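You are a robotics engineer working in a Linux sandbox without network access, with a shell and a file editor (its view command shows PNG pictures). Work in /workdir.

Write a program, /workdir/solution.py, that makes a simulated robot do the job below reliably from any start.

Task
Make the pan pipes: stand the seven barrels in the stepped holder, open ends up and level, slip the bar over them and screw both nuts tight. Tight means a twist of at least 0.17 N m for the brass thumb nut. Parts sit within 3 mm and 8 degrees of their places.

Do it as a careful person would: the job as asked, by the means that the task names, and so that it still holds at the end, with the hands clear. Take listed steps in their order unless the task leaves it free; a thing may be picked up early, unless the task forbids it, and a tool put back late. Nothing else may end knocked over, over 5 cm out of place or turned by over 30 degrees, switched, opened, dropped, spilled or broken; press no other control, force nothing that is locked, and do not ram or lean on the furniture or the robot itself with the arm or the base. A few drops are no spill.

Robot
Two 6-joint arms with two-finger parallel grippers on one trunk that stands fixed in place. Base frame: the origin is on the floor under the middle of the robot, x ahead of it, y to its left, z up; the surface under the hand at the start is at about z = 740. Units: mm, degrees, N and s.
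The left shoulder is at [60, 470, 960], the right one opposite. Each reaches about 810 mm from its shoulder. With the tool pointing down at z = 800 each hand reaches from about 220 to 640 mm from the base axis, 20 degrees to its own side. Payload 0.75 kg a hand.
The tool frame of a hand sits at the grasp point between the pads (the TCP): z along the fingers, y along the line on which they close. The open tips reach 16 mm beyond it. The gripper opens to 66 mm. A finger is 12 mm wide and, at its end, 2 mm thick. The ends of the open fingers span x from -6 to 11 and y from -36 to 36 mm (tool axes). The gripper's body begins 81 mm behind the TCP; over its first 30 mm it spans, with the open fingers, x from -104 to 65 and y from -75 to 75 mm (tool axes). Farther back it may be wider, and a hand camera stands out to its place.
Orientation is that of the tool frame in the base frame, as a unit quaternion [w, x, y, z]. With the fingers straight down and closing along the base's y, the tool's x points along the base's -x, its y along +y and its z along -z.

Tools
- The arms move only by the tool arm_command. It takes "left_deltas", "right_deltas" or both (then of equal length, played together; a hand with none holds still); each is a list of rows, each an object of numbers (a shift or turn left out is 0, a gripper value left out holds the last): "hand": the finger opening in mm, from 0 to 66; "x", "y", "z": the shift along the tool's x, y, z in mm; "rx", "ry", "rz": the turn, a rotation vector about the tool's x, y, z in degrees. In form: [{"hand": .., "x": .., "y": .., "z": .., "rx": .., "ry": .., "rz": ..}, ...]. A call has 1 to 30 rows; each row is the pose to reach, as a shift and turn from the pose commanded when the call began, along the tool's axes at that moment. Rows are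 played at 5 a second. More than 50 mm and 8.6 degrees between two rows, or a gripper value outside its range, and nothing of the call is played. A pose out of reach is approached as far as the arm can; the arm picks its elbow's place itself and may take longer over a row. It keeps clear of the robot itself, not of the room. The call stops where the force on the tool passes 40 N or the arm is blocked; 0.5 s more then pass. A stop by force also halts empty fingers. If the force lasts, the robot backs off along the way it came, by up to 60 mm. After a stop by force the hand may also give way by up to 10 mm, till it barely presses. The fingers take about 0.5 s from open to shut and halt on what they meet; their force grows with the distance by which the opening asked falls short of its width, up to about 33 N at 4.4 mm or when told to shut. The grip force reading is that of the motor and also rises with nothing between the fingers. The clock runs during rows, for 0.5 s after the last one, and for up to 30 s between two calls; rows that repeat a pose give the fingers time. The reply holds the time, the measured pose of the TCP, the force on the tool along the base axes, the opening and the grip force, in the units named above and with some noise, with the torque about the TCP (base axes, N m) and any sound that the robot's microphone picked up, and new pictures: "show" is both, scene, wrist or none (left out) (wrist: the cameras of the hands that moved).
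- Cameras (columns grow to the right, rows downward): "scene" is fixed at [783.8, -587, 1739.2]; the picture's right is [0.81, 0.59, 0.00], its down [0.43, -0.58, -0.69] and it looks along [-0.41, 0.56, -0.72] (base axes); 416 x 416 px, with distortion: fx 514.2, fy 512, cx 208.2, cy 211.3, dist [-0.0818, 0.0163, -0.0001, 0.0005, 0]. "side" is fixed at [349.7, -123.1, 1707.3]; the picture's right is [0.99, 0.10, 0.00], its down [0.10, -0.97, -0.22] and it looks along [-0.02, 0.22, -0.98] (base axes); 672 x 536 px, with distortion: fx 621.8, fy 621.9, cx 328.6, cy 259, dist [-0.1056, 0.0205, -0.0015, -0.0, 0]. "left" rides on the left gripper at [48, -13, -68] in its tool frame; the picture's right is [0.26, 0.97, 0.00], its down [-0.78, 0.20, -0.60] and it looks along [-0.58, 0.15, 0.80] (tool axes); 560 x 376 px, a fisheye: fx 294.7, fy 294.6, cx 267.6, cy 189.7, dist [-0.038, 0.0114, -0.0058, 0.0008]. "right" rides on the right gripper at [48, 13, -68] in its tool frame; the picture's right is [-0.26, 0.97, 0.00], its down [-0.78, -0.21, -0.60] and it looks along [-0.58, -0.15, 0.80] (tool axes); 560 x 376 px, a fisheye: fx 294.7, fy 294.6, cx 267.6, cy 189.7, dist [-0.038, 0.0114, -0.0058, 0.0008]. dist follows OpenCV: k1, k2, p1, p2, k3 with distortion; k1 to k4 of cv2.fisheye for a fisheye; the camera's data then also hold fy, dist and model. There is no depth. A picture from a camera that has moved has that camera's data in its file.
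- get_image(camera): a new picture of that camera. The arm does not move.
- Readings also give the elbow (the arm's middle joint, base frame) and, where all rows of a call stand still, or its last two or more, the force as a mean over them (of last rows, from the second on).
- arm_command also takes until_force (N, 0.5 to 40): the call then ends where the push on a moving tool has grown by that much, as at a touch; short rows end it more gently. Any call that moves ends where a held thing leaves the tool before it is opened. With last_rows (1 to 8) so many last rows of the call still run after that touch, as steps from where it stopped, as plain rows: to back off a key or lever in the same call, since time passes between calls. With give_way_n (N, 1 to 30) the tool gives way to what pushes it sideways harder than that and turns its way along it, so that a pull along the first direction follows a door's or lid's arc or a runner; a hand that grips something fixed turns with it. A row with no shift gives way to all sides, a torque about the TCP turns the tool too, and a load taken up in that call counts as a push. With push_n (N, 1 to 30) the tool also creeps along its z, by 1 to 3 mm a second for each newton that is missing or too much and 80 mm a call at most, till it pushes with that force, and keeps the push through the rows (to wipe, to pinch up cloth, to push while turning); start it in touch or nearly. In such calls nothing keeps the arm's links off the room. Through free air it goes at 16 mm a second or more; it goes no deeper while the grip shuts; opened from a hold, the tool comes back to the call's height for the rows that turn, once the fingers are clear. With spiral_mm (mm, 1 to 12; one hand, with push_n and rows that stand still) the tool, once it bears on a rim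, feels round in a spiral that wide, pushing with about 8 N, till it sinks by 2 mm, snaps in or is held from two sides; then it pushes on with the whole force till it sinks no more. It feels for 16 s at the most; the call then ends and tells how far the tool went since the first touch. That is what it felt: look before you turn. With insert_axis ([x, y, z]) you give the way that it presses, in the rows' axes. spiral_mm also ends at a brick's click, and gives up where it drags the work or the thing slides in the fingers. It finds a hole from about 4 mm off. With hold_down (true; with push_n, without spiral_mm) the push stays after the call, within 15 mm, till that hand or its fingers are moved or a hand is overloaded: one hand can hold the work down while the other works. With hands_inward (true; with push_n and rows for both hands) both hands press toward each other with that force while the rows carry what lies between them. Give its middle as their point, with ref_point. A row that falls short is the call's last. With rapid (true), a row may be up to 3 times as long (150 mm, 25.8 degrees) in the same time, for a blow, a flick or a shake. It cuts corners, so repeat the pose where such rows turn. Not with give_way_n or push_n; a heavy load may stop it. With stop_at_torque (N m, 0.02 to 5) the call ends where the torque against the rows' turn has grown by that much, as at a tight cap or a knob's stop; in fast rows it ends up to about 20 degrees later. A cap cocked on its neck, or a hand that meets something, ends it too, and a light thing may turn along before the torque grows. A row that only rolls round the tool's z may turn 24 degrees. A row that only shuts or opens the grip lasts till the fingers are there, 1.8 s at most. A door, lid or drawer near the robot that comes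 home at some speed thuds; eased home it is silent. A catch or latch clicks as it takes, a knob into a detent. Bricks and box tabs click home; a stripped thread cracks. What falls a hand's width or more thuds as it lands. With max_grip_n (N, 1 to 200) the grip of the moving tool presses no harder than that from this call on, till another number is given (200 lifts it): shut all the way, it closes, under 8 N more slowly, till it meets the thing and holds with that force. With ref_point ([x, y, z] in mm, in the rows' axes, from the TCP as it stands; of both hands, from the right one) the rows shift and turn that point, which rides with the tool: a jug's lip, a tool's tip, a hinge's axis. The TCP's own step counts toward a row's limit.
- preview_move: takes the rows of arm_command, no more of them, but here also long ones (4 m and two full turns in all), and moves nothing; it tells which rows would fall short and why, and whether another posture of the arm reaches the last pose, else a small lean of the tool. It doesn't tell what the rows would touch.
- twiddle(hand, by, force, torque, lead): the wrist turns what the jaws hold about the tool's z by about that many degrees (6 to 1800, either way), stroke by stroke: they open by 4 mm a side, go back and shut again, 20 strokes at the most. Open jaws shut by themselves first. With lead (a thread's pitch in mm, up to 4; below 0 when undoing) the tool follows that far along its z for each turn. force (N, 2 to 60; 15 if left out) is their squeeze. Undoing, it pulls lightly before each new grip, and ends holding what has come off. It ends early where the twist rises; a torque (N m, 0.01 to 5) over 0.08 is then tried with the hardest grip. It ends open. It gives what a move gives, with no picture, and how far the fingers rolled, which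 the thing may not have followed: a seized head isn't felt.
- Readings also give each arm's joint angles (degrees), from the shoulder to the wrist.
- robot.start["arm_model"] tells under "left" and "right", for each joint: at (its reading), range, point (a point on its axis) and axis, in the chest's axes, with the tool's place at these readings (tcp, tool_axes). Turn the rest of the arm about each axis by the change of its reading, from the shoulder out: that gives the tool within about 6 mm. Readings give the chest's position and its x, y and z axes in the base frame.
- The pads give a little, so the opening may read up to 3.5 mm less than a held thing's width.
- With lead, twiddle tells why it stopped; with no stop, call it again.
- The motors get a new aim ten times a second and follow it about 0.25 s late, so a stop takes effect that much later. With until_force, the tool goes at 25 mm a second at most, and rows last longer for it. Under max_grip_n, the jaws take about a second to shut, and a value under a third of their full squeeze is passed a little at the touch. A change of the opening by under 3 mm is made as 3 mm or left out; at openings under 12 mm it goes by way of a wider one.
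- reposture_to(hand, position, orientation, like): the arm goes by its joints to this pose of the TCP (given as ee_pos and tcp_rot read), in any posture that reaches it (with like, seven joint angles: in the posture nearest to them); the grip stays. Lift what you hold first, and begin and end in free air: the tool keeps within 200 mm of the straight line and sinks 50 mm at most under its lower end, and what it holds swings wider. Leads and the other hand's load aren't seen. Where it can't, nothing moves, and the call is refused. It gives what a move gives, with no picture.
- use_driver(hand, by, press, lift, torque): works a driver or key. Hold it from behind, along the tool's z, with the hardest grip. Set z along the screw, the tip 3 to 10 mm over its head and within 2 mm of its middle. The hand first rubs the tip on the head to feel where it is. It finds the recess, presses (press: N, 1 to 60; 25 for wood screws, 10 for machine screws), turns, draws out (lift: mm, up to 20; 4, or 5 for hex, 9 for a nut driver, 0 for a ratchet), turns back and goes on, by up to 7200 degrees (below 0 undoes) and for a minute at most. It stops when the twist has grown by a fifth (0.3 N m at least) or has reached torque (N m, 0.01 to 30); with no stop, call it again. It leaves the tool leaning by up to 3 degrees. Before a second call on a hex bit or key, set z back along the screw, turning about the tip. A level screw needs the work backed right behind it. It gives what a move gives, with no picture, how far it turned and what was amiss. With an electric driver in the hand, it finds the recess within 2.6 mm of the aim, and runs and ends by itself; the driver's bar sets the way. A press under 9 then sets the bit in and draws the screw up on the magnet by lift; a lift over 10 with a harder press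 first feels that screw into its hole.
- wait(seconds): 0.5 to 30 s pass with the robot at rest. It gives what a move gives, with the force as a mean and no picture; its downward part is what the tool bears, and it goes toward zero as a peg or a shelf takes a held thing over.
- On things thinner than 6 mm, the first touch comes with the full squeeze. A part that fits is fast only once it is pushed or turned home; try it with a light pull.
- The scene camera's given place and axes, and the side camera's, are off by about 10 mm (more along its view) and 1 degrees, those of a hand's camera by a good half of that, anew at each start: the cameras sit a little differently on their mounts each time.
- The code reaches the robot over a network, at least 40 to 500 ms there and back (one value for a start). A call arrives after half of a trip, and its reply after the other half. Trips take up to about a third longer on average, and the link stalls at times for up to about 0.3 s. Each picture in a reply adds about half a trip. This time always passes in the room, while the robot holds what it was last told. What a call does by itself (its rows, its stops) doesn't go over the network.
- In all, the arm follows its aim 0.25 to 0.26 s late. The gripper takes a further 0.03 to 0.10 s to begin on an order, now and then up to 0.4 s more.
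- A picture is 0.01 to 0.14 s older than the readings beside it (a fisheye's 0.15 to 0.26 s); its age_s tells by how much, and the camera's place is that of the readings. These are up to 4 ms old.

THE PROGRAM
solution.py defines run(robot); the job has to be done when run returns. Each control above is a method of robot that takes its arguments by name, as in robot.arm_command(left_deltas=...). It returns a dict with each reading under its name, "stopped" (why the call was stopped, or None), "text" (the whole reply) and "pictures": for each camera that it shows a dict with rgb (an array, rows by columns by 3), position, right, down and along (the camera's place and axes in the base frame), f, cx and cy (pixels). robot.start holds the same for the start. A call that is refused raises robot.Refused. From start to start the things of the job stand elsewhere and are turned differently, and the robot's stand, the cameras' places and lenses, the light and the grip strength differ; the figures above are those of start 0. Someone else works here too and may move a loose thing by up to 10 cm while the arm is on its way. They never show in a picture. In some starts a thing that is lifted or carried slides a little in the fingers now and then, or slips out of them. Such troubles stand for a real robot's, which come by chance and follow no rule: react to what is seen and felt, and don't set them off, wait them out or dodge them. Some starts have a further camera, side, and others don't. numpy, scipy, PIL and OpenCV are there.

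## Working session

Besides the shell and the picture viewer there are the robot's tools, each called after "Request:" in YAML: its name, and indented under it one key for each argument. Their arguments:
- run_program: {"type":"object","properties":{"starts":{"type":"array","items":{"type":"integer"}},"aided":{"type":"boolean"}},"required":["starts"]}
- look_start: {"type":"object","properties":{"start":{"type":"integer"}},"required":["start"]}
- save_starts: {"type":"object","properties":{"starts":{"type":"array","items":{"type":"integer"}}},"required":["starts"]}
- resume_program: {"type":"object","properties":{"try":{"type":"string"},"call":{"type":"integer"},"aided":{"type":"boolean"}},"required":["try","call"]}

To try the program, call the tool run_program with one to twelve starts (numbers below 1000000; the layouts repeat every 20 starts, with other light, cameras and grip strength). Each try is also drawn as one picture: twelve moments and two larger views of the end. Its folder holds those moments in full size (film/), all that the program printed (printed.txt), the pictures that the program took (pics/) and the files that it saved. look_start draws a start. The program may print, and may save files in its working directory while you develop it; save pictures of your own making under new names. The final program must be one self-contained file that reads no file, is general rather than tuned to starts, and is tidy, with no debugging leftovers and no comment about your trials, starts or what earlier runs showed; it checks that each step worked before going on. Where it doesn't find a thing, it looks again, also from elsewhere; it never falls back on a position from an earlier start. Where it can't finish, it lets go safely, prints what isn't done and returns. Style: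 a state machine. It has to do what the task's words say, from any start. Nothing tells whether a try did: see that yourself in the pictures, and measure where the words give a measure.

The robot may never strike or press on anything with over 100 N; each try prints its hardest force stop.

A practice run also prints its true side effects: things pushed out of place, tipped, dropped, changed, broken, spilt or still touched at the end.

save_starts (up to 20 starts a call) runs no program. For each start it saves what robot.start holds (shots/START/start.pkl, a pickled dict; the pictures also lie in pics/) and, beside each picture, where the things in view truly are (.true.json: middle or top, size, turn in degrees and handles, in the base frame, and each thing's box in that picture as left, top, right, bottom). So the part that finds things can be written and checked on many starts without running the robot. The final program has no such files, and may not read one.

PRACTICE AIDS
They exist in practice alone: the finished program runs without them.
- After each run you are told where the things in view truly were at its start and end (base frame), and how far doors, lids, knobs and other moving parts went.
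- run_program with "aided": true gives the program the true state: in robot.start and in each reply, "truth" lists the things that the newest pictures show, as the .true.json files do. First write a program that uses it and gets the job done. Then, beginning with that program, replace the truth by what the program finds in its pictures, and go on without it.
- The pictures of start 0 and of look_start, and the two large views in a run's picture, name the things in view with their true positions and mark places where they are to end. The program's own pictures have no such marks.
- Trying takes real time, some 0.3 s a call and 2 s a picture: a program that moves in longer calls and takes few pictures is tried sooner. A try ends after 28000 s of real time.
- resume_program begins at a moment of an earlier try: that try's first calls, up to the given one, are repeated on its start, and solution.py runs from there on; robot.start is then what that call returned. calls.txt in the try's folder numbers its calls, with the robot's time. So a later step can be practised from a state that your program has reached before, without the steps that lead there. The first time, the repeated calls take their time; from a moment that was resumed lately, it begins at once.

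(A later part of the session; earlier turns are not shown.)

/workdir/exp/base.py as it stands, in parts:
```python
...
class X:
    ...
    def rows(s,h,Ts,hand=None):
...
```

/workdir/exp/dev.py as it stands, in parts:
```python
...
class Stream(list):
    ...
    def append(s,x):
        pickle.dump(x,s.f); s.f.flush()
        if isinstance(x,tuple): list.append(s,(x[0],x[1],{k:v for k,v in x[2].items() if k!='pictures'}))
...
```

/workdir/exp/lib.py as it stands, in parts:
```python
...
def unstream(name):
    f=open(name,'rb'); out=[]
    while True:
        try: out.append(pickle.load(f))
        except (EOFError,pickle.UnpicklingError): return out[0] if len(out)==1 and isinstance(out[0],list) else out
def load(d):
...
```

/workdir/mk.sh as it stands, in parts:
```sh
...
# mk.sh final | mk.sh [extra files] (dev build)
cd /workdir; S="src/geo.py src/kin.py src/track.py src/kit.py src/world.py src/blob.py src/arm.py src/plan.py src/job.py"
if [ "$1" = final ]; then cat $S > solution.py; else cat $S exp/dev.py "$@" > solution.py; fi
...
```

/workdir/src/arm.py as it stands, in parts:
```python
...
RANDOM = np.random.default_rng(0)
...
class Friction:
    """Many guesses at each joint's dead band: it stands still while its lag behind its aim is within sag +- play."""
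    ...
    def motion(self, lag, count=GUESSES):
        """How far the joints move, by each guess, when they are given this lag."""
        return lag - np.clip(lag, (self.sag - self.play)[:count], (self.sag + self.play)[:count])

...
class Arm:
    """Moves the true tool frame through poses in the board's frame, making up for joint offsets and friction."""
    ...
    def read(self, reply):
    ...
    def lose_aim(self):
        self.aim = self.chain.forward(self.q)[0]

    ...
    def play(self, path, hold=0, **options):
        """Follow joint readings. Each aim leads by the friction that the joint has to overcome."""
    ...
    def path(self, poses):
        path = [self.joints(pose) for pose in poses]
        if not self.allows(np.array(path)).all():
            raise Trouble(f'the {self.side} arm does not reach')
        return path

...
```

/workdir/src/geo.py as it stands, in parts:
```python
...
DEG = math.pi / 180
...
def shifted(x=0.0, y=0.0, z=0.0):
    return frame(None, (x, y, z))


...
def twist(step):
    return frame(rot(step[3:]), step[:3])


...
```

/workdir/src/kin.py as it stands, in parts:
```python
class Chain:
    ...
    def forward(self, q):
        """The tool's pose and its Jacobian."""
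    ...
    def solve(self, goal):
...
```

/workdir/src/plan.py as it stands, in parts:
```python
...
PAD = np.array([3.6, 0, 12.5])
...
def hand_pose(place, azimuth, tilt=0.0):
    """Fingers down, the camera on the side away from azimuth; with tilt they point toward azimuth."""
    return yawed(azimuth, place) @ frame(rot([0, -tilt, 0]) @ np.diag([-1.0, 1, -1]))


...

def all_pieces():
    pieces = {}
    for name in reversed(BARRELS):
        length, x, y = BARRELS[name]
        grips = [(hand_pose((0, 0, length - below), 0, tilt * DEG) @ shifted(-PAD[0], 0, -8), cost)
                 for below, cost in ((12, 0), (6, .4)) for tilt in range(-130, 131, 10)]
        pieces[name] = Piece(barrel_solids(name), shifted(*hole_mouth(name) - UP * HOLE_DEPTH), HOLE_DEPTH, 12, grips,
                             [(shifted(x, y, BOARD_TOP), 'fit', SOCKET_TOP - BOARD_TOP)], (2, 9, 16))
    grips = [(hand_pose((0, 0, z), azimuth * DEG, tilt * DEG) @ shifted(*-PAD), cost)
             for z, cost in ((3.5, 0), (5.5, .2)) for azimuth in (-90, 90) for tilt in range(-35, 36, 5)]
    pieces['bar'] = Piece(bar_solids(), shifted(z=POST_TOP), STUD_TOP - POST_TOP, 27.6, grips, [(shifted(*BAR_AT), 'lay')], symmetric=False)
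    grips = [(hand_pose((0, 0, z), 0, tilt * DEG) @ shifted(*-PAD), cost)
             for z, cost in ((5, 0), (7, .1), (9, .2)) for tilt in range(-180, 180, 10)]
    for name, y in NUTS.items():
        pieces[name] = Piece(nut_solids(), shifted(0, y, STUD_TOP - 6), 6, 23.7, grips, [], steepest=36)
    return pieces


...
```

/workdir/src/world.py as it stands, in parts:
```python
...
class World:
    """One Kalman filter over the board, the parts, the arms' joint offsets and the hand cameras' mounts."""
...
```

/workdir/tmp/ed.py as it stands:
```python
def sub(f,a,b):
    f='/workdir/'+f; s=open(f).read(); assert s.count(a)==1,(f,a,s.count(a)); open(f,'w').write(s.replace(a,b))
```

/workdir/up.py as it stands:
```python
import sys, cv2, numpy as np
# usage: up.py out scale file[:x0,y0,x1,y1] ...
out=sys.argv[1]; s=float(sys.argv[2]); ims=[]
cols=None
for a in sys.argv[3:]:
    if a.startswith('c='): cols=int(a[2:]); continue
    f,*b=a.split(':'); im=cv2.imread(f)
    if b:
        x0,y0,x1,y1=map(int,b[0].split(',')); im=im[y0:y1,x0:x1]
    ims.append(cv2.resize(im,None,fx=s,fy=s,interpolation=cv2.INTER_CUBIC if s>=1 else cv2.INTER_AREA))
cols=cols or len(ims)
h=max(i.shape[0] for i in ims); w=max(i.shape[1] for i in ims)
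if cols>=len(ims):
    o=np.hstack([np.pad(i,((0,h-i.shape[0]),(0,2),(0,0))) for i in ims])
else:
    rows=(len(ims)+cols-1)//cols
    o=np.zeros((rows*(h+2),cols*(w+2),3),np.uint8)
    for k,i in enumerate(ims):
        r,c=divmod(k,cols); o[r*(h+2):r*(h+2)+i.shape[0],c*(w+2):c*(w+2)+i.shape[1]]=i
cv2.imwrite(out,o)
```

```bash
cd /workdir && cat > tmp/f1.py <<'E'
import re,glob,numpy as np
np.set_printoptions(precision=1,suppress=True,linewidth=200)
for f in sorted(glob.glob('runs/026*/printed.txt')):
    st='';k=0;res={}
    for l in open(f):
        if l.startswith('=='): st=l.split()[1]; k=0
        if l.startswith('      descend'):
            k+=1
            ev=re.findall(r'\((\S+) (\S+) (\S+)\|(\S+)\)',l)
            if not ev or ' inf ' in l: continue
            key=st if st!='insert' else 'lineup' if k==1 else 'other'
            res.setdefault(key,[]).extend(float(e[3]) for e in ev)
    print(f[5:17],{k:(len(v),np.percentile(v,[1,10,50,90,99]).round(0).tolist()) for k,v in res.items() if k in('pick','lineup','stroke')})
E
python3 tmp/f1.py; awk '/^== /{p=($2=="pick"||$2=="stroke")} p' runs/026_start{2,11,17}/printed.txt | grep "descend" | awk 'NF>28 || /inf/' | cut -c1-250 | head -24
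```

```text
026_start1/p {'pick': (30, [-4.0, -3.0, 1.0, 2.0, 2.0]), 'lineup': (119, [-4.0, -1.0, 2.0, 5.0, 7.0])}
026_start10/ {'pick': (43, [-3.0, 1.0, 2.0, 3.0, 9.0]), 'lineup': (29, [-3.0, -0.0, 1.0, 2.0, 3.0]), 'stroke': (44, [-1.0, -1.0, 0.0, 2.0, 3.0])}
026_start11/ {'pick': (34, [-2.0, 0.0, 2.0, 2.0, 3.0]), 'lineup': (32, [-2.0, -1.0, -0.0, 2.0, 3.0]), 'stroke': (87, [-3.0, -2.0, 0.0, 2.0, 5.0])}
026_start17/ {'pick': (35, [-3.0, -2.0, 2.0, 3.0, 5.0]), 'lineup': (33, [-3.0, -1.0, 1.0, 2.0, 2.0]), 'stroke': (40, [-2.0, -1.0, 1.0, 2.0, 4.0])}
026_start2/p {'pick': (49, [-4.0, -3.0, 2.0, 3.0, 10.0]), 'lineup': (50, [-3.0, -1.0, 0.0, 1.0, 2.0])}
026_start9/p {'pick': (31, [-2.0, 0.0, 1.0, 2.0, 3.0]), 'lineup': (38, [-1.0, -1.0, 0.0, 2.0, 3.0]), 'stroke': (68, [-1.0, 0.0, 1.0, 2.0, 2.0])}
      descend 167 2.8 (-1.5 -0.2 23) (0.8 -0.8 16|2) (0.9 -1.5 9|2) (2.6 -2.0 1|1) (1.1 0.4 4|-3) (0.4 -0.7 7|-3) (-3.0 1.4 -1|0) (-2.4 -0.1 -2|2) (-2.7 1.5 -3|2) (-2.3 1.5 -4|2)
      descend 302 1.7 (-5.3 1.9 11) (-6.4 5.2 2|2) (3.5 -4.1 3|1) (0.7 -2.4 7|-4) (-3.0 3.9 -2|-3) (-1.9 0.7 -3|5) (-1.8 0.7 -3|8) (-1.6 0.6 -3|9) (-1.6 0.6 -3|10)
      descend 459 inf (-3.9 -2.1 13) (-0.1 -0.1 2|0) (-0.1 0.1 2|-1) (0.2 -0.3 5|1) (0.3 -0.4 4|2)
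      descend 562 0.9 (-3.1 -0.0 13) (-0.2 -0.6 4|-1) (0.9 -0.7 2|-0) (0.0 0.4 4|-0) (1.3 -0.8 3|-0) (0.8 -2.0 1|-2) (-0.6 -1.0 3|0) (1.1 0.7 5|-1) (1.5 -3.8 4|1) (1.8 -3.5 1|0) (-2.2 -0.6 1|-2) (1.4 -1.2 4|-2) (0.2 0.3 6|-3) (0.3 -0.0 4|-1) (-0.5 0.
      descend 633 inf (0.2 -2.7 18) (-0.1 -1.6 14|1) (1.0 -0.6 10|1) (0.8 -0.4 2|1) (0.7 -0.3 2|1) (0.7 -0.3 2|0) (1.1 -0.7 2|1)
```

```bash
cd /workdir && awk '/^== /{p=($2=="insert"||$2=="carry")&&$3=="yellow"} p' runs/026_start1/printed.txt | cut -c1-200 | head -16; cat tmp/p3.py
```

```text
== carry yellow call 82 t 217 real 175
  look 85 r th-30 az-105 d [ 0.4 -0.7  0.2] [ 0.1  0.1 -0.1] board:195/0.93 fingers:91/0.71 holder:63/0.70 yellow:45/0.84  | est-true [ 0.4 -2.  -0.2] tilt 2/0
      recheck yellow gain 0.134 match 0.84 d [ 0.7  2.7 -1.8] 6.5deg hand [-3.9 -0.  69.2] 32.3
  look 85 r th-30 az-105 d [ 0. -0. -0.] [-0.  0. -0.] board:196/0.93 fingers:92/0.67 holder:66/0.67 yellow:64/0.72  | est-true [ 1.7  3.1 -1.1] tilt 5/0
== insert yellow call 86 t 229 real 186
      descend 88 0.9 (-0.0 -0.4 14) (1.1 0.7 5|1) (0.8 0.2 1|2)
  look 89 r th-25 az-105 d [-0.2 -0.3 -0. ] [-0.  0. -0.] blue:33/0.67 board:152/0.95 fingers:91/0.53 holder:149/0.87 yellow:62/0.79  | est-true [ 0.9  4.2 -1.2] tilt 0/6
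      recheck yellow gain 0.000 match 0.84 d [0. 0. 0.] 0.0deg hand [-1.4  0.1 70.3] 25.0
      descend 93 0.5 (0.8 0.9 1) (-1.0 -1.0 1|-2) (-0.1 -0.0 2|-0) (-0.3 -0.1 2|-1) (0.3 0.4 1|3)
      descend 96 inf (0.3 0.4 30) (1.1 1.9 30|4) (1.7 3.4 30|6) (1.7 3.6 30|6)
  look 97 r th-26 az-105 d [-0.  -0.   0.1] [-0. -0.  0.] blue:33/0.67 board:165/0.95 fingers:92/0.54 holder:160/0.89 yellow:51/0.88  | est-true [ 1.2  4.3 -1.8] tilt 1/6
      recheck yellow gain 0.000 match 0.85 d [0. 0. 0.] 0.0deg hand [-1.   0.1 70.8] 25.0
yellow: it did not go in
== carry yellow call 97 t 241 real 201
  look 100 r th-24 az-105 d [0.  0.2 0. ] [0.1 0.1 0. ] blue:32/0.69 board:169/0.93 fingers:90/0.60 holder:131/0.88 yellow:47/0.79  | est-true [ 2.   5.4 -1.8] tilt 0/8
      recheck yellow gain 0.039 match 0.83 d [-0.2 -0.8  1.8] 2.6deg hand [-0.8  0.1 71. ] 24.5
import sys; sys.argv=['x','y']
exec(open('/workdir/tmp/p1.py').read())
out=[]
for s in (0,1,2,3,4,10):
    w,arms,th,b=load_start(s); print('start',s,b)
    for t in th:
        if 'nut' in t['name']:
            c=np.array(t['centre'])-b; n='left nut' if c[1]>0 else 'right nut'; w.put(w.parts[n],shifted(c[0],c[1],c[2]-7),spread(1,1))
    for name,piece in PIECES.items():
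        t=time.time(); ter=Terrain(w,name); seat=w.pose_of('holder')@piece.seat
        try: arm,g,put,way=route(ter,arms,piece,seat,w.pose_of(name))
        except Trouble as e: print(name,e); continue
        P0=w.pose_of(name)
        _,_,put,way=route(Terrain(w,name,1.5),arms,piece,seat,inv(g),arm)
        T=put.pose@way@g
        print(f'  {name:9s} {time.time()-t:.2f}s',show(arm,P0@g),'->',put.final,show(arm,T),'drop %.0f'%way[2,3],'tip %.0f'%apply(g,PAD)[2],(arm.joints(T)/DEG).round()[:3])
        out.append(dict(side=arm.side,name=name,tool=w.site.pose@shifted(z=piece.lead_in-way[2,3])@T,tip=inv(g)[:3,3],rim=(put.pose[2,3]+piece.lead_in)))
        w.parts[name].pose=seat
pickle.dump(out,open('/workdir/tmp/gates.pkl','wb'))
```

```bash
cd /workdir && python3 up.py v/a.png 1.3 runs/026_start1/o0089_right.jpg:250,150,850,650 runs/026_start2/o0112_right.jpg:250,150,850,650 c=2 && python3 tmp/p3.py 2>&1 | cut -c1-150 | grep "start\|orange\|yellow\|green\|blue"
```

```text
start 0 [398.  95. 740.]
  orange    0.09s l th -30 az  105 room 11 j456 13,45,154 -> True l th -30 az   90 room 27 j456 36,47,99 drop 2 tip 82 [31. 28. 94.]
  yellow    0.08s l th -40 az  105 room 12 j456 32,33,131 -> True l th -40 az   90 room 25 j456 52,45,85 drop 2 tip 72 [30. 29. 96.]
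  green     0.08s l th   0 az   -0 room 35 j456 0,55,21 -> True l th   0 az   90 room 20 j456 0,75,134 drop 2 tip 66 [44. 42. 63.]
  blue      0.08s l th   0 az   -0 room 27 j456 0,47,41 -> True l th   0 az   90 room 18 j456 0,77,135 drop 2 tip 57 [45. 44. 58.]
start 1 [398.  45. 740.]
  orange    0.08s r th -40 az  -75 room 32 j456 53,52,67 -> True r th -40 az -105 room 14 j456 27,36,138 drop 2 tip 83 [50. 48. 63.]
  yellow    0.08s r th -30 az  -75 room 23 j456 35,57,86 -> True r th -30 az -105 room 13 j456 16,49,148 drop 2 tip 71 [50. 49. 55.]
  green     0.08s l th -10 az -150 room 29 j456 -12,49,-111 -> True l th -10 az   90 room 18 j456 8,69,133 drop 2 tip 66 [45. 44. 59.]
  blue      0.08s l th -10 az -150 room 28 j456 -13,48,-89 -> True l th -10 az   90 room 15 j456 7,72,135 drop 2 tip 57 [46. 47. 54.]
start 2 [448.  45. 740.]
  orange    0.07s r th -50 az  135 room 15 j456 -49,80,-58 -> True r th -50 az -105 room 10 j456 46,32,118 drop 2 tip 83 [45. 52. 58.]
  yellow    0.07s r th -40 az  165 room 19 j456 -49,51,-85 -> True r th -40 az -105 room  9 j456 28,42,134 drop 2 tip 72 [45. 53. 52.]
  green     0.07s l th -20 az -150 room 28 j456 -24,48,-103 -> True l th -20 az   90 room 14 j456 17,66,124 drop 2 tip 66 [39. 48. 54.]
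  blue      0.08s l th -30 az -150 room 32 j456 -39,52,-68 -> True l th -30 az   90 room 15 j456 28,57,116 drop 2 tip 58 [38. 47. 59.]
start 3 [348.  45. 740.]
  orange    0.09s r th  30 az   -0 room 19 j456 -43,39,92 -> True r th  30 az   75 room 16 j456 13,46,-26 drop 2 tip 82 [56. 46. 60.]
  yellow    0.09s r th -20 az  -75 room 30 j456 24,52,99 -> True r th -20 az -105 room  9 j456 8,59,158 drop 2 tip 71 [56. 48. 54.]
  green     0.08s l th   0 az   -0 room 32 j456 0,52,30 -> True l th   0 az   90 room 20 j456 0,76,142 drop 2 tip 66 [52. 42. 62.]
  blue      0.08s l th   0 az   -0 room 27 j456 0,47,52 -> True l th   0 az   90 room 16 j456 0,78,143 drop 2 tip 57 [53. 46. 56.]
start 4 [398. 145. 740.]
  orange    0.09s l th  20 az  -60 room 15 j456 2,54,-4 -> True l th  20 az   75 room 25 j456 -18,80,124 drop 2 tip 82 [44. 37. 73.]
  yellow    0.08s l th -20 az  150 room 11 j456 -9,56,-153 -> True l th -20 az -105 room 21 j456 -17,83,-55 drop 2 tip 71 [46. 41. 67.]
  green     0.08s l th   0 az   -0 room 33 j456 0,53,15 -> True l th   0 az   90 room 27 j456 0,69,130 drop 2 tip 66 [40. 35. 76.]
  blue      0.08s l th   0 az   -0 room 24 j456 0,44,35 -> True l th   0 az   90 room 25 j456 0,71,131 drop 2 tip 57 [41. 37. 72.]
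start 10 [348.  95. 740.]
  orange    0.08s l th  30 az  -75 room 16 j456 11,40,-21 -> True l th  30 az  -90 room 22 j456 37,42,-80 drop 2 tip 82 [ 36.  22. 104.]
  yellow    0.08s l th  30 az  -45 room 14 j456 -11,40,21 -> True l th  30 az  -90 room 22 j456 36,42,-77 drop 2 tip 71 [ 38.  24. 101.]
  green     0.09s l th   0 az   -0 room 30 j456 0,50,24 -> True l th   0 az   90 room 28 j456 0,69,138 drop 2 tip 66 [48. 34. 76.]
  blue      0.08s l th   0 az   -0 room 23 j456 0,44,47 -> True l th   0 az   90 room 25 j456 0,71,139 drop 2 tip 57 [49. 37. 72.]
```

View /workdir/v/a.png

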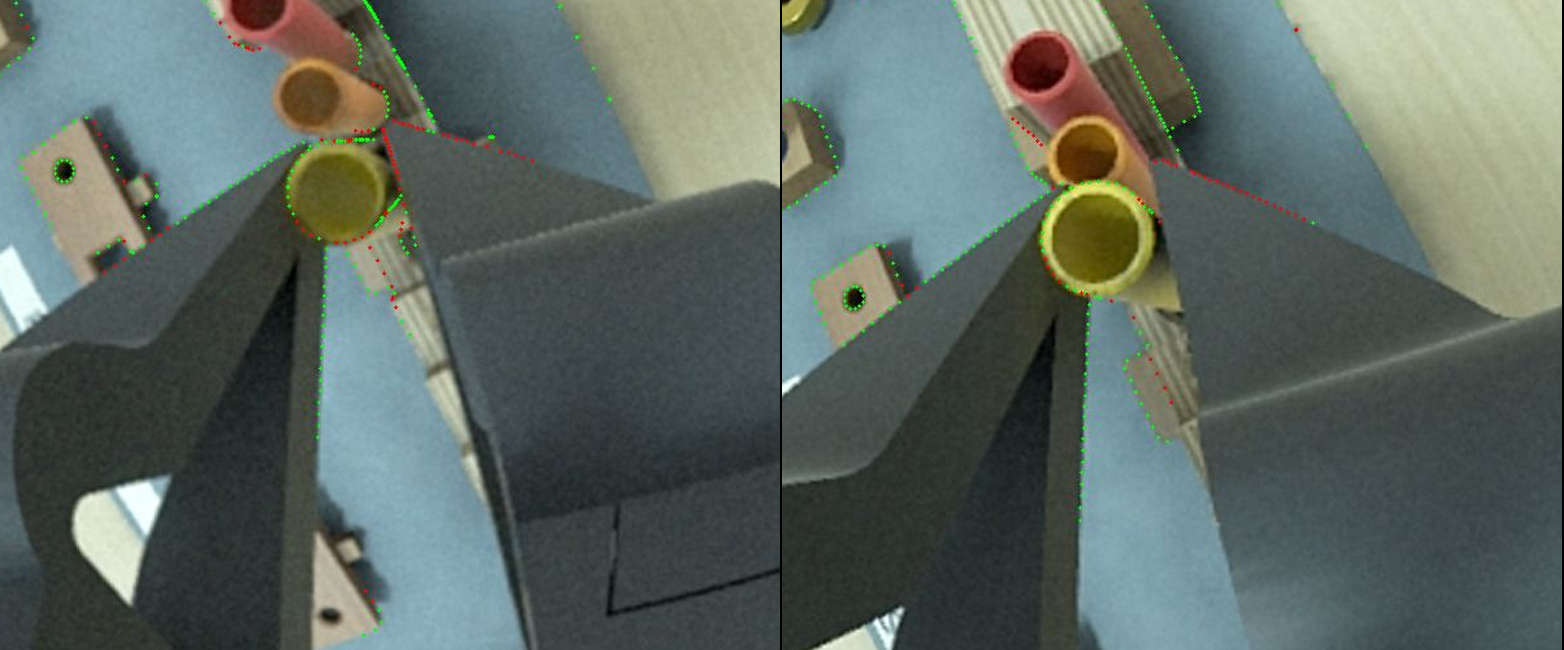

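```bash
cd /workdir && rm -rf old/src_026 && cp -r src old/src_026 && python3 - <<'E'
exec(open('tmp/ed.py').read())
sub('src/plan.py','''        grips = [(hand_pose((0, 0, length - below), 0, tilt * DEG) @ shifted(-PAD[0], 0, -8), cost)
                 for below, cost in ((12, 0), (6, .4)) for tilt in range(-130, 131, 10)]''','''        grips = [(hand_pose((0, 0, length - below), 0, tilt * DEG) @ shifted(-PAD[0], 0, -8), cost + end_on(tilt))
                 for below, cost in ((12, 0), (6, .4)) for tilt in range(-130, 131, 10)]''')
sub('src/plan.py','''def all_pieces():
''','''def end_on(tilt):
    """The cost of a grip from which the hand's camera looks along a barrel and so can't see it lean."""
    return 3 * math.exp(-((tilt + 36) / 18) ** 2)


def all_pieces():
''')
E
python3 tmp/p3.py 2>&1 | cut -c1-150 | grep -v nut
```

```text
start 0 [398.  95. 740.]
  red       0.09s l th   0 az   -0 room 35 j456 0,62,28 -> True l th   0 az   -0 room 27 j456 0,70,40 drop 2 tip 94 [40. 35. 75.]
  orange    0.09s l th  30 az  -60 room 11 j456 1,44,-2 -> True l th  30 az  -90 room 28 j456 35,48,-79 drop 2 tip 82 [32. 28. 93.]
  yellow    0.08s l th  40 az  -30 room 11 j456 -32,36,49 -> True l th  40 az  -90 room 25 j456 51,45,-94 drop 2 tip 72 [31. 29. 95.]
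  green     0.08s l th   0 az   -0 room 35 j456 0,55,21 -> True l th   0 az   90 room 20 j456 0,75,134 drop 2 tip 66 [44. 42. 63.]
  blue      0.07s l th   0 az   -0 room 27 j456 0,47,41 -> True l th   0 az   90 room 18 j456 0,77,135 drop 2 tip 57 [45. 44. 58.]
  purple    0.07s l th  10 az -150 room 35 j456 10,55,-132 -> True l th  10 az  -90 room 19 j456 8,68,-48 drop 2 tip 49 [45. 43. 62.]
  pink      0.08s r th  30 az   -0 room 17 j456 -39,37,78 -> True r th  30 az   75 room 15 j456 17,48,-34 drop 2 tip 42 [49. 47. 59.]
  bar       0.04s l th   0 az  -90 room 20 j456 -0,56,-36 -> True l th   0 az  -90 room 19 j456 -0,75,-45 drop 0 tip 4 [45. 43. 62.]
start 1 [398.  45. 740.]
  red       0.08s l th   0 az   -0 room 30 j456 0,65,33 -> True l th   0 az  165 room 16 j456 -0,75,-151 drop 2 tip 94 [45. 41. 64.]
  orange    0.07s r th  40 az   -0 room 18 j456 -61,38,106 -> True r th  40 az   75 room 14 j456 26,37,-41 drop 2 tip 83 [50. 48. 60.]
  yellow    0.07s r th  30 az   -0 room 21 j456 -36,41,74 -> True r th  30 az   75 room 11 j456 15,51,-31 drop 2 tip 71 [51. 51. 52.]
  green     0.07s l th  10 az -150 room 30 j456 9,65,-130 -> True l th  10 az  -90 room 17 j456 7,71,-46 drop 2 tip 66 [46. 45. 57.]
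  blue      0.08s l th  20 az -150 room 34 j456 21,61,-124 -> True l th  20 az  -90 room 19 j456 16,61,-52 drop 2 tip 57 [44. 43. 63.]
  purple    0.07s l th  20 az -150 room 30 j456 18,65,-133 -> True l th  20 az  -90 room 16 j456 16,63,-50 drop 2 tip 49 [46. 46. 58.]
  pink      0.07s r th  20 az  -75 room 16 j456 -18,74,125 -> True r th  20 az   75 room 18 j456 11,57,-32 drop 2 tip 42 [47. 44. 61.]
  bar       0.04s l th  -5 az   90 room 17 j456 3,55,144 -> True l th  -5 az   90 room 14 j456 4,75,136 drop 0 tip 4 [46. 48. 54.]
start 2 [448.  45. 740.]
  red       0.07s l th  10 az  -75 room 27 j456 8,61,-51 -> True l th  10 az  -45 room 19 j456 1,66,-5 drop 2 tip 94 [41. 43. 61.]
  orange    0.06s r th  50 az   -0 room 19 j456 -80,39,120 -> True r th  50 az   75 room 10 j456 43,34,-58 drop 9 tip 83 [45. 52. 56.]
  yellow    0.06s r th  40 az   -0 room 18 j456 -52,38,85 -> True r th  40 az   75 room  8 j456 27,44,-44 drop 2 tip 72 [45. 54. 49.]
  green     0.07s l th  20 az -150 room 16 j456 15,82,-135 -> True l th  20 az  -75 room 16 j456 13,62,-39 drop 9 tip 66 [41. 46. 57.]
  blue      0.07s l th  30 az -150 room 24 j456 27,74,-131 -> True l th  30 az  -90 room 14 j456 27,58,-63 drop 2 tip 58 [38. 48. 57.]
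  purple    0.07s l th  30 az -150 room 18 j456 23,81,-137 -> True l th  30 az  -90 room 12 j456 26,60,-60 drop 2 tip 50 [40. 50. 52.]
  pink      0.06s r th  30 az   75 room 18 j456 38,38,-77 -> True r th  30 az   75 room 15 j456 21,50,-43 drop 2 tip 42 [42. 47. 59.]
  bar       0.04s l th -15 az   90 room 16 j456 13,48,131 -> True l th -15 az   90 room 11 j456 12,71,127 drop 0 tip 4 [40. 51. 48.]
start 3 [348.  45. 740.]
  red       0.09s l th   0 az   -0 room 37 j456 0,60,37 -> True l th   0 az   -0 room 27 j456 0,70,48 drop 2 tip 94 [48. 35. 75.]
  orange    0.07s r th  30 az   -0 room 19 j456 -43,39,92 -> True r th  30 az   75 room 16 j456 13,46,-26 drop 2 tip 82 [56. 46. 60.]
  yellow    0.08s r th  30 az   -0 room 20 j456 -39,40,83 -> True r th  30 az   75 room 19 j456 14,44,-28 drop 2 tip 71 [55. 43. 66.]
  green     0.09s l th   0 az   -0 room 32 j456 0,52,30 -> True l th   0 az   90 room 20 j456 0,76,142 drop 2 tip 66 [52. 42. 62.]
  blue      0.09s l th  10 az -150 room 30 j456 13,50,-111 -> True l th  10 az  -90 room 22 j456 7,66,-42 drop 2 tip 57 [51. 40. 66.]
  purple    0.08s l th  10 az -150 room 31 j456 12,51,-123 -> True l th  10 az  -90 room 18 j456 7,68,-40 drop 2 tip 49 [52. 44. 60.]
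  pink      0.08s r th  10 az  -75 room 27 j456 -10,61,124 -> True r th  10 az   90 room 17 j456 6,69,-40 drop 2 tip 42 [52. 45. 58.]
  bar       0.04s l th   0 az  -90 room 18 j456 -0,58,-28 -> True l th   0 az  -90 room 18 j456 -0,76,-38 drop 0 tip 4 [52. 44. 60.]
start 4 [398. 145. 740.]
  red       0.08s l th   0 az   -0 room 38 j456 0,59,22 -> True l th   0 az   -0 room 32 j456 0,66,35 drop 2 tip 94 [35. 30. 85.]
  orange    0.08s l th  20 az  -60 room 15 j456 2,54,-4 -> True l th  20 az   75 room 25 j456 -18,80,124 drop 2 tip 82 [44. 37. 73.]
  yellow    0.08s l th  20 az  -45 room 11 j456 -3,55,7 -> True l th  20 az   75 room 22 j456 -17,82,125 drop 2 tip 71 [46. 40. 69.]
  green     0.08s l th   0 az   -0 room 33 j456 0,53,15 -> True l th   0 az   90 room 27 j456 0,69,130 drop 2 tip 66 [40. 35. 76.]
  blue      0.08s l th   0 az   -0 room 24 j456 0,44,35 -> True l th   0 az   90 room 25 j456 0,71,131 drop 2 tip 57 [41. 37. 72.]
  purple    0.08s l th   0 az   -0 room 25 j456 0,45,22 -> True l th   0 az   90 room 23 j456 0,73,133 drop 2 tip 49 [43. 39. 68.]
  pink      0.08s r th  40 az   -0 room 21 j456 -55,41,96 -> True r th  40 az   75 room 11 j456 24,39,-38 drop 2 tip 43 [51. 51. 55.]
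  bar       0.04s l th   0 az  -90 room 26 j456 -0,50,-40 -> True l th   0 az  -90 room 26 j456 -0,69,-49 drop 0 tip 4 [41. 36. 75.]
start 10 [348.  95. 740.]
  red       0.08s l th   0 az   -0 room 37 j456 0,57,31 -> True l th   0 az   -0 room 33 j456 0,65,44 drop 2 tip 94 [44. 29. 87.]
  orange    0.09s l th  30 az  -75 room 16 j456 11,40,-21 -> True l th  30 az  -90 room 22 j456 37,42,-80 drop 2 tip 82 [ 36.  22. 104.]
  yellow    0.08s l th  30 az  -45 room 14 j456 -11,40,21 -> True l th  30 az  -90 room 22 j456 36,42,-77 drop 2 tip 71 [ 38.  24. 101.]
  green     0.08s l th   0 az   -0 room 30 j456 0,50,24 -> True l th   0 az   90 room 28 j456 0,69,138 drop 2 tip 66 [48. 34. 76.]
  blue      0.08s l th   0 az   -0 room 23 j456 0,44,47 -> True l th   0 az   90 room 25 j456 0,71,139 drop 2 tip 57 [49. 37. 72.]
  purple    0.09s l th   0 az   -0 room 23 j456 0,43,32 -> True l th   0 az   90 room 22 j456 0,73,141 drop 2 tip 49 [51. 40. 67.]
  pink      0.09s r th  20 az  -75 room 16 j456 -16,77,132 -> True r th  20 az   75 room 16 j456 8,58,-23 drop 2 tip 42 [55. 46. 58.]
  bar       0.04s l th   0 az  -90 room 24 j456 -0,52,-31 -> True l th   0 az  -90 room 26 j456 -0,69,-41 drop 0 tip 4 [49. 36. 75.]
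```

```bash
cd /workdir && cat > tmp/f2.py <<'E'
exec(open('/workdir/exp/lib.py').read())
import glob
class R: pass
data=[]
for d in sorted(glob.glob('runs/026*'))+sorted(glob.glob('runs/025*')):
    if not os.path.exists(d+'/log.pkl'): continue
    L=unstream(d+'/log.pkl'); r=R(); r.start=L[0][2]; w=World(); arms={s:Arm(r,w,s) for s in('left','right')}; ev={s:[] for s in arms}
    for name,k,o in L[1:]:
        if name!='arm_command': continue
        s='left' if 'left_deltas' in k else 'right'; a=arms[s]; rows=k[s+'_deltas']; row=rows[-1]; q0=a.q
        v=np.array([row[x] for x in('x','y','z','rx','ry','rz')]); v[3:]*=DEG
        a.aim=a.aim@twist(v); a.read({**o,'pictures':{}})
        if o['stopped'] or 'out of reach' in o['text']: a.lose_aim(); continue
        if np.abs(v).max()<1e-6: continue
        kind='ease' if np.abs(v[3:]).max()<1e-7 and 'hand' not in row else 'glide' if 'stop_at_torque' in k else 'play'
        ev[s].append((kind,a.chain.solve(a.aim),q0,a.q,a.chain.forward(q0)[1],o[s+'_force'][2]))
    data+=list(ev.values()); del L
pickle.dump(data,open('tmp/fr.pkl','wb'))
E
python3 tmp/f2.py; cat > tmp/f3.py <<'E'
exec(open('/workdir/exp/lib.py').read())
data=pickle.load(open('tmp/fr.pkl','rb'))
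def test(df,d1,d2,power=2.5,nz=1,pl=.01):
    errs=[]
    def learn(s,lag,motion,drift):
        s.sag+=(RANDOM.standard_t(df,s.sag.shape) if df else RANDOM.normal(0,1,s.sag.shape))*drift*s.NOISE
        s.play*=RANDOM.lognormal(0,pl,s.play.shape)
        odds=(1+((s.motion(lag)-motion)/s.NOISE/nz)**2/4)**-power
        picks=np.stack([RANDOM.choice(s.GUESSES,s.GUESSES,p=p) for p in (odds/odds.sum(0)).T],1)
        s.sag,s.play=np.take_along_axis(s.sag,picks,0),np.take_along_axis(s.play,picks,0)
    for ev in data:
        f=Friction(); lastF=0; k=0
        for kind,aim,q0,q,J,F in ev:
            if kind=='play': learn(f,aim-q,0,d2); k=0
            elif kind=='ease':
                e=J[:3]@(f.motion(aim-q0).mean(0)-(q-q0))
                if F<4 and lastF<4: errs.append((k,np.hypot(*e[:2]),abs(e[2])))
                learn(f,aim-q0,q-q0,d1); k+=1
            lastF=F
    e=np.array(errs); a=e[e[:,0]==0]; b=e[e[:,0]>0]
    print(df,d1,d2,power,nz,pl,'first',np.percentile(a[:,1],[50,90,99]),'later',np.percentile(b[:,1],[50,90,99]),'mean %.3f'%b[:,1].mean(),'z',np.percentile(b[:,2],[50,90,99]),len(b))
test(0,.4,2.5); test(3,.3,2); test(2,.3,2); test(2,.5,2); test(0,.8,2.5); test(0,.4,4); test(0,.4,1.5); test(2,.3,2,2.5,.6); test(2,.3,2,2.5,1,.03); test(0,.4,2.5,2.5,1,.03)
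E
python3 tmp/f3.py
```

```text
0 0.4 2.5 2.5 1 0.01 first [0.94 2.04 3.48] later [0.66 1.84 3.61] mean 0.880 z [0.68 2.46 5.14] 1572
3 0.3 2 2.5 1 0.01 first [1.   2.07 3.68] later [0.65 1.86 3.5 ] mean 0.865 z [0.66 2.37 4.75] 1572
2 0.3 2 2.5 1 0.01 first [1.04 2.26 4.45] later [0.65 1.79 3.61] mean 0.862 z [0.66 2.34 4.65] 1572
2 0.5 2 2.5 1 0.01 first [1.04 2.16 4.44] later [0.65 1.84 3.52] mean 0.865 z [0.67 2.28 4.55] 1572
0 0.8 2.5 2.5 1 0.01 first [0.95 2.09 3.71] later [0.66 1.86 3.86] mean 0.900 z [0.68 2.35 4.95] 1572
0 0.4 4 2.5 1 0.01 first [1.11 2.27 4.38] later [0.65 1.87 3.6 ] mean 0.878 z [0.66 2.27 4.62] 1572
0 0.4 1.5 2.5 1 0.01 first [0.87 1.93 3.37] later [0.64 1.93 4.08] mean 0.898 z [0.71 2.39 4.74] 1572
2 0.3 2 2.5 0.6 0.01 first [1.07 2.26 4.46] later [0.67 1.95 3.77] mean 0.905 z [0.67 2.37 4.84] 1572
2 0.3 2 2.5 1 0.03 first [1.11 2.45 4.08] later [0.65 2.05 5.5 ] mean 0.964 z [0.71 2.51 5.77] 1572
0 0.4 2.5 2.5 1 0.03 first [1.04 2.36 4.26] later [0.67 2.08 5.54] mean 0.984 z [0.67 2.46 5.9 ] 1572
```

```bash
cd /workdir && ls runs/026_start9 | grep -v '^o0' ; python3 - <<'E'
exec(open('/workdir/exp/lib.py').read())
import glob
for d in sorted(glob.glob('runs/026*'))+sorted(glob.glob('runs/025*'))+sorted(glob.glob('runs/024*')):
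    if not os.path.exists(d+'/log.pkl'): continue
    L=unstream(d+'/log.pkl'); res={}
    for name,k,o in L[1:]:
        if name!='arm_command': continue
        s='left' if 'left_deltas' in k else 'right'; w=o[s+'_grip_width']; f=o[s+'_grip_force']
        if f>8: res.setdefault((s,'barrel' if w<15 else 'nut' if w<25 else 'bar'),[]).append(f)
    print(d[5:],{k:np.percentile(v,[5,50,95]).round(0).tolist() for k,v in res.items()}); del L
E
```

```text
calls.txt
film
film.png
log.pkl
pics
printed.txt
snaps.pkl
solution.py
states.pkl
026_start1 {('left', 'barrel'): [33.0, 33.0, 34.0], ('right', 'barrel'): [32.0, 33.0, 34.0]}
026_start10 {('left', 'barrel'): [33.0, 33.0, 34.0], ('right', 'barrel'): [33.0, 33.0, 33.0], ('left', 'bar'): [33.0, 33.0, 33.0], ('left', 'nut'): [32.0, 33.0, 33.0], ('right', 'nut'): [33.0, 33.0, 33.0]}
026_start11 {('left', 'barrel'): [24.0, 25.0, 25.0], ('right', 'barrel'): [25.0, 25.0, 25.0], ('left', 'bar'): [25.0, 25.0, 25.0], ('left', 'nut'): [25.0, 25.0, 25.0], ('right', 'nut'): [25.0, 25.0, 25.0]}
026_start17 {('left', 'barrel'): [32.0, 33.0, 34.0], ('right', 'barrel'): [33.0, 33.0, 33.0], ('left', 'bar'): [33.0, 33.0, 34.0], ('left', 'nut'): [33.0, 33.0, 34.0], ('right', 'nut'): [33.0, 33.0, 34.0]}
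026_start2 {('left', 'barrel'): [20.0, 21.0, 22.0], ('right', 'barrel'): [20.0, 21.0, 21.0], ('left', 'bar'): [21.0, 21.0, 21.0], ('left', 'nut'): [21.0, 21.0, 22.0]}
026_start9 {('left', 'barrel'): [32.0, 33.0, 34.0], ('right', 'barrel'): [33.0, 33.0, 33.0], ('left', 'bar'): [33.0, 33.0, 33.0], ('left', 'nut'): [33.0, 33.0, 34.0], ('right', 'nut'): [33.0, 33.0, 33.0]}
025_start0 {('left', 'barrel'): [32.0, 33.0, 34.0], ('right', 'barrel'): [33.0, 33.0, 34.0], ('left', 'bar'): [33.0, 33.0, 33.0], ('left', 'nut'): [32.0, 33.0, 33.0], ('right', 'nut'): [32.0, 33.0, 33.0]}
025_start2 {('left', 'barrel'): [16.0, 21.0, 21.0], ('right', 'barrel'): [21.0, 21.0, 22.0], ('left', 'bar'): [21.0, 21.0, 22.0], ('left', 'nut'): [20.0, 21.0, 21.0], ('right', 'nut'): [20.0, 21.0, 22.0], ('right', 'bar'): [21.0, 21.0, 21.0]}
025_start3 {('left', 'barrel'): [25.0, 25.0, 26.0], ('right', 'barrel'): [24.0, 25.0, 26.0], ('left', 'bar'): [24.0, 25.0, 25.0], ('right', 'nut'): [25.0, 25.0, 26.0], ('left', 'nut'): [25.0, 25.0, 25.0]}
025_start4 {('left', 'barrel'): [25.0, 26.0, 26.0], ('left', 'bar'): [26.0, 26.0, 26.0], ('left', 'nut'): [26.0, 26.0, 26.0], ('right', 'nut'): [26.0, 26.0, 26.0]}
024_start3 {}
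024_start5 {}
```

```bash
cd /workdir && ls exp; python3 - <<'E'
exec(open('/workdir/exp/lib.py').read())
for d in ('026_start9','026_start11','026_start10','026_start17'):
    L=unstream(f'runs/{d}/log.pkl'); print(d)
    idx=[n for n,(name,k,o) in enumerate(L) if 'torque' in (o.get('stopped') or '')]
    for n0 in idx:
        out=[]
        for n in range(n0-1,n0+5):
            name,k,o=L[n]
            if name!='arm_command': continue
            s='left' if 'left_deltas' in k else 'right'; p=np.array(o[s+'_ee_pos'])
            w,x,y,z=o[s+'_tcp_rot']; R=Rotation.from_quat([x,y,z,w]).as_matrix()
            ts=[t for t in o.get('truth') or [] if 'nut' in t['name']]
            t=min(ts,key=lambda t:np.linalg.norm(np.array(t['centre'])-p)) if ts else {}
            out.append(f"q6 {o[s+'_joint angles'][6]:.0f} T {-R[:,2]@o[s+'_moment']:.2f} yaw {t.get('yaw')} z {t.get('centre',[0]*3)[2]}")
        print('  ',n0,' | '.join(out))
    del L
E
```

```text
a1.py
a2.py
a3.py
a4.py
a5.py
a6.py
ba0.py
ba1.pkl
ba1.py
balib.py
base.py
bf.py
bf2.py
dev.py
e1.py
e2.py
e3.py
e4.py
e5.py
e6.py
e7.py
f1.py
f2.py
f4.py
f5.py
g0.py
k0.py
k1.py
lib.py
model.py
mounts.pkl
replay.py
setup.py
t1.py
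t2.py
t3.py
t4.py
t5.py
t6.py
tb.py
views.pkl
views2.pkl
026_start9
   361 q6 164 T 0.04 yaw 102.0 z 857.0 | q6 142 T -0.15 yaw 78.0 z 857.0 | q6 109 T 0.31 yaw 73.0 z 857.0 | q6 108 T 0.04 yaw 73.0 z 857.0 | q6 108 T 0.03 yaw 73.0 z 857.0 | q6 -1 T 0.09 yaw 73.0 z 857.0
   605 q6 72 T -0.03 yaw 93.0 z 857.0 | q6 25 T -0.11 yaw 62.0 z 857.0 | q6 -10 T 0.17 yaw 57.0 z 857.0 | q6 -10 T 0.05 yaw 57.0 z 857.0 | q6 -10 T -0.03 yaw 57.0 z 857.0 | q6 -1 T -0.04 yaw 74.0 z 857.0
026_start11
   352 q6 166 T -0.00 yaw 87.0 z 857.0 | q6 87 T -0.26 yaw 21.0 z 857.0 | q6 55 T 0.19 yaw 14.0 z 857.0 | q6 55 T 0.10 yaw 14.0 z 857.0 | q6 55 T -0.06 yaw 14.0 z 857.0 | q6 1 T 0.03 yaw 14.0 z 857.0
   430 q6 68 T -0.09 yaw 99.0 z 863.0 | q6 56 T -0.01 yaw 87.0 z 863.0 | q6 56 T 0.01 yaw 87.0 z 863.0 | q6 56 T 0.08 yaw 87.0 z 863.0 | q6 66 T -0.04 yaw 87.0 z 863.0 | q6 69 T -0.04 yaw 87.0 z 863.0
   645 q6 69 T -0.09 yaw -84.0 z 857.0 | q6 -33 T -0.30 yaw -170.0 z 857.0 | q6 -64 T 0.18 yaw -179.0 z 857.0 | q6 -65 T 0.06 yaw -179.0 z 857.0 | q6 -63 T -0.04 yaw -179.0 z 857.0 | q6 0 T -0.07 yaw 14.0 z 857.0
026_start10
   355 q6 46 T 0.08 yaw -116.0 z 857.0 | q6 -39 T -0.19 yaw 162.0 z 857.0 | q6 -69 T 0.11 yaw 156.0 z 857.0 | q6 -69 T 0.07 yaw 156.0 z 857.0 | q6 -69 T 0.01 yaw 156.0 z 857.0 | q6 -0 T -0.08 yaw 156.0 z 857.0
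   487 q6 43 T 0.06 yaw -39.0 z 857.0 | q6 -47 T -0.14 yaw -129.0 z 857.0 | q6 -80 T 0.38 yaw -133.0 z 857.0 | q6 -80 T 0.08 yaw -133.0 z 857.0 | q6 -80 T 0.07 yaw -133.0 z 857.0 | q6 -2 T -0.06 yaw 157.0 z 857.0
026_start17
   417 q6 45 T 0.08 yaw 118.0 z 857.0 | q6 -41 T -0.28 yaw 35.0 z 857.0 | q6 -73 T 0.23 yaw 28.0 z 857.0 | q6 -74 T 0.07 yaw 28.0 z 857.0 | q6 -74 T -0.04 yaw 28.0 z 857.0 | q6 -0 T -0.07 yaw 28.0 z 857.0
   544 q6 -46 T 0.09 yaw -111.0 z 857.0 | q6 25 T -0.19 yaw -179.0 z 857.0 | q6 57 T 0.32 yaw 175.0 z 857.0 | q6 57 T 0.03 yaw 175.0 z 857.0 | q6 57 T 0.03 yaw 175.0 z 857.0 | q6 1 T -0.03 yaw 175.0 z 857.0
```

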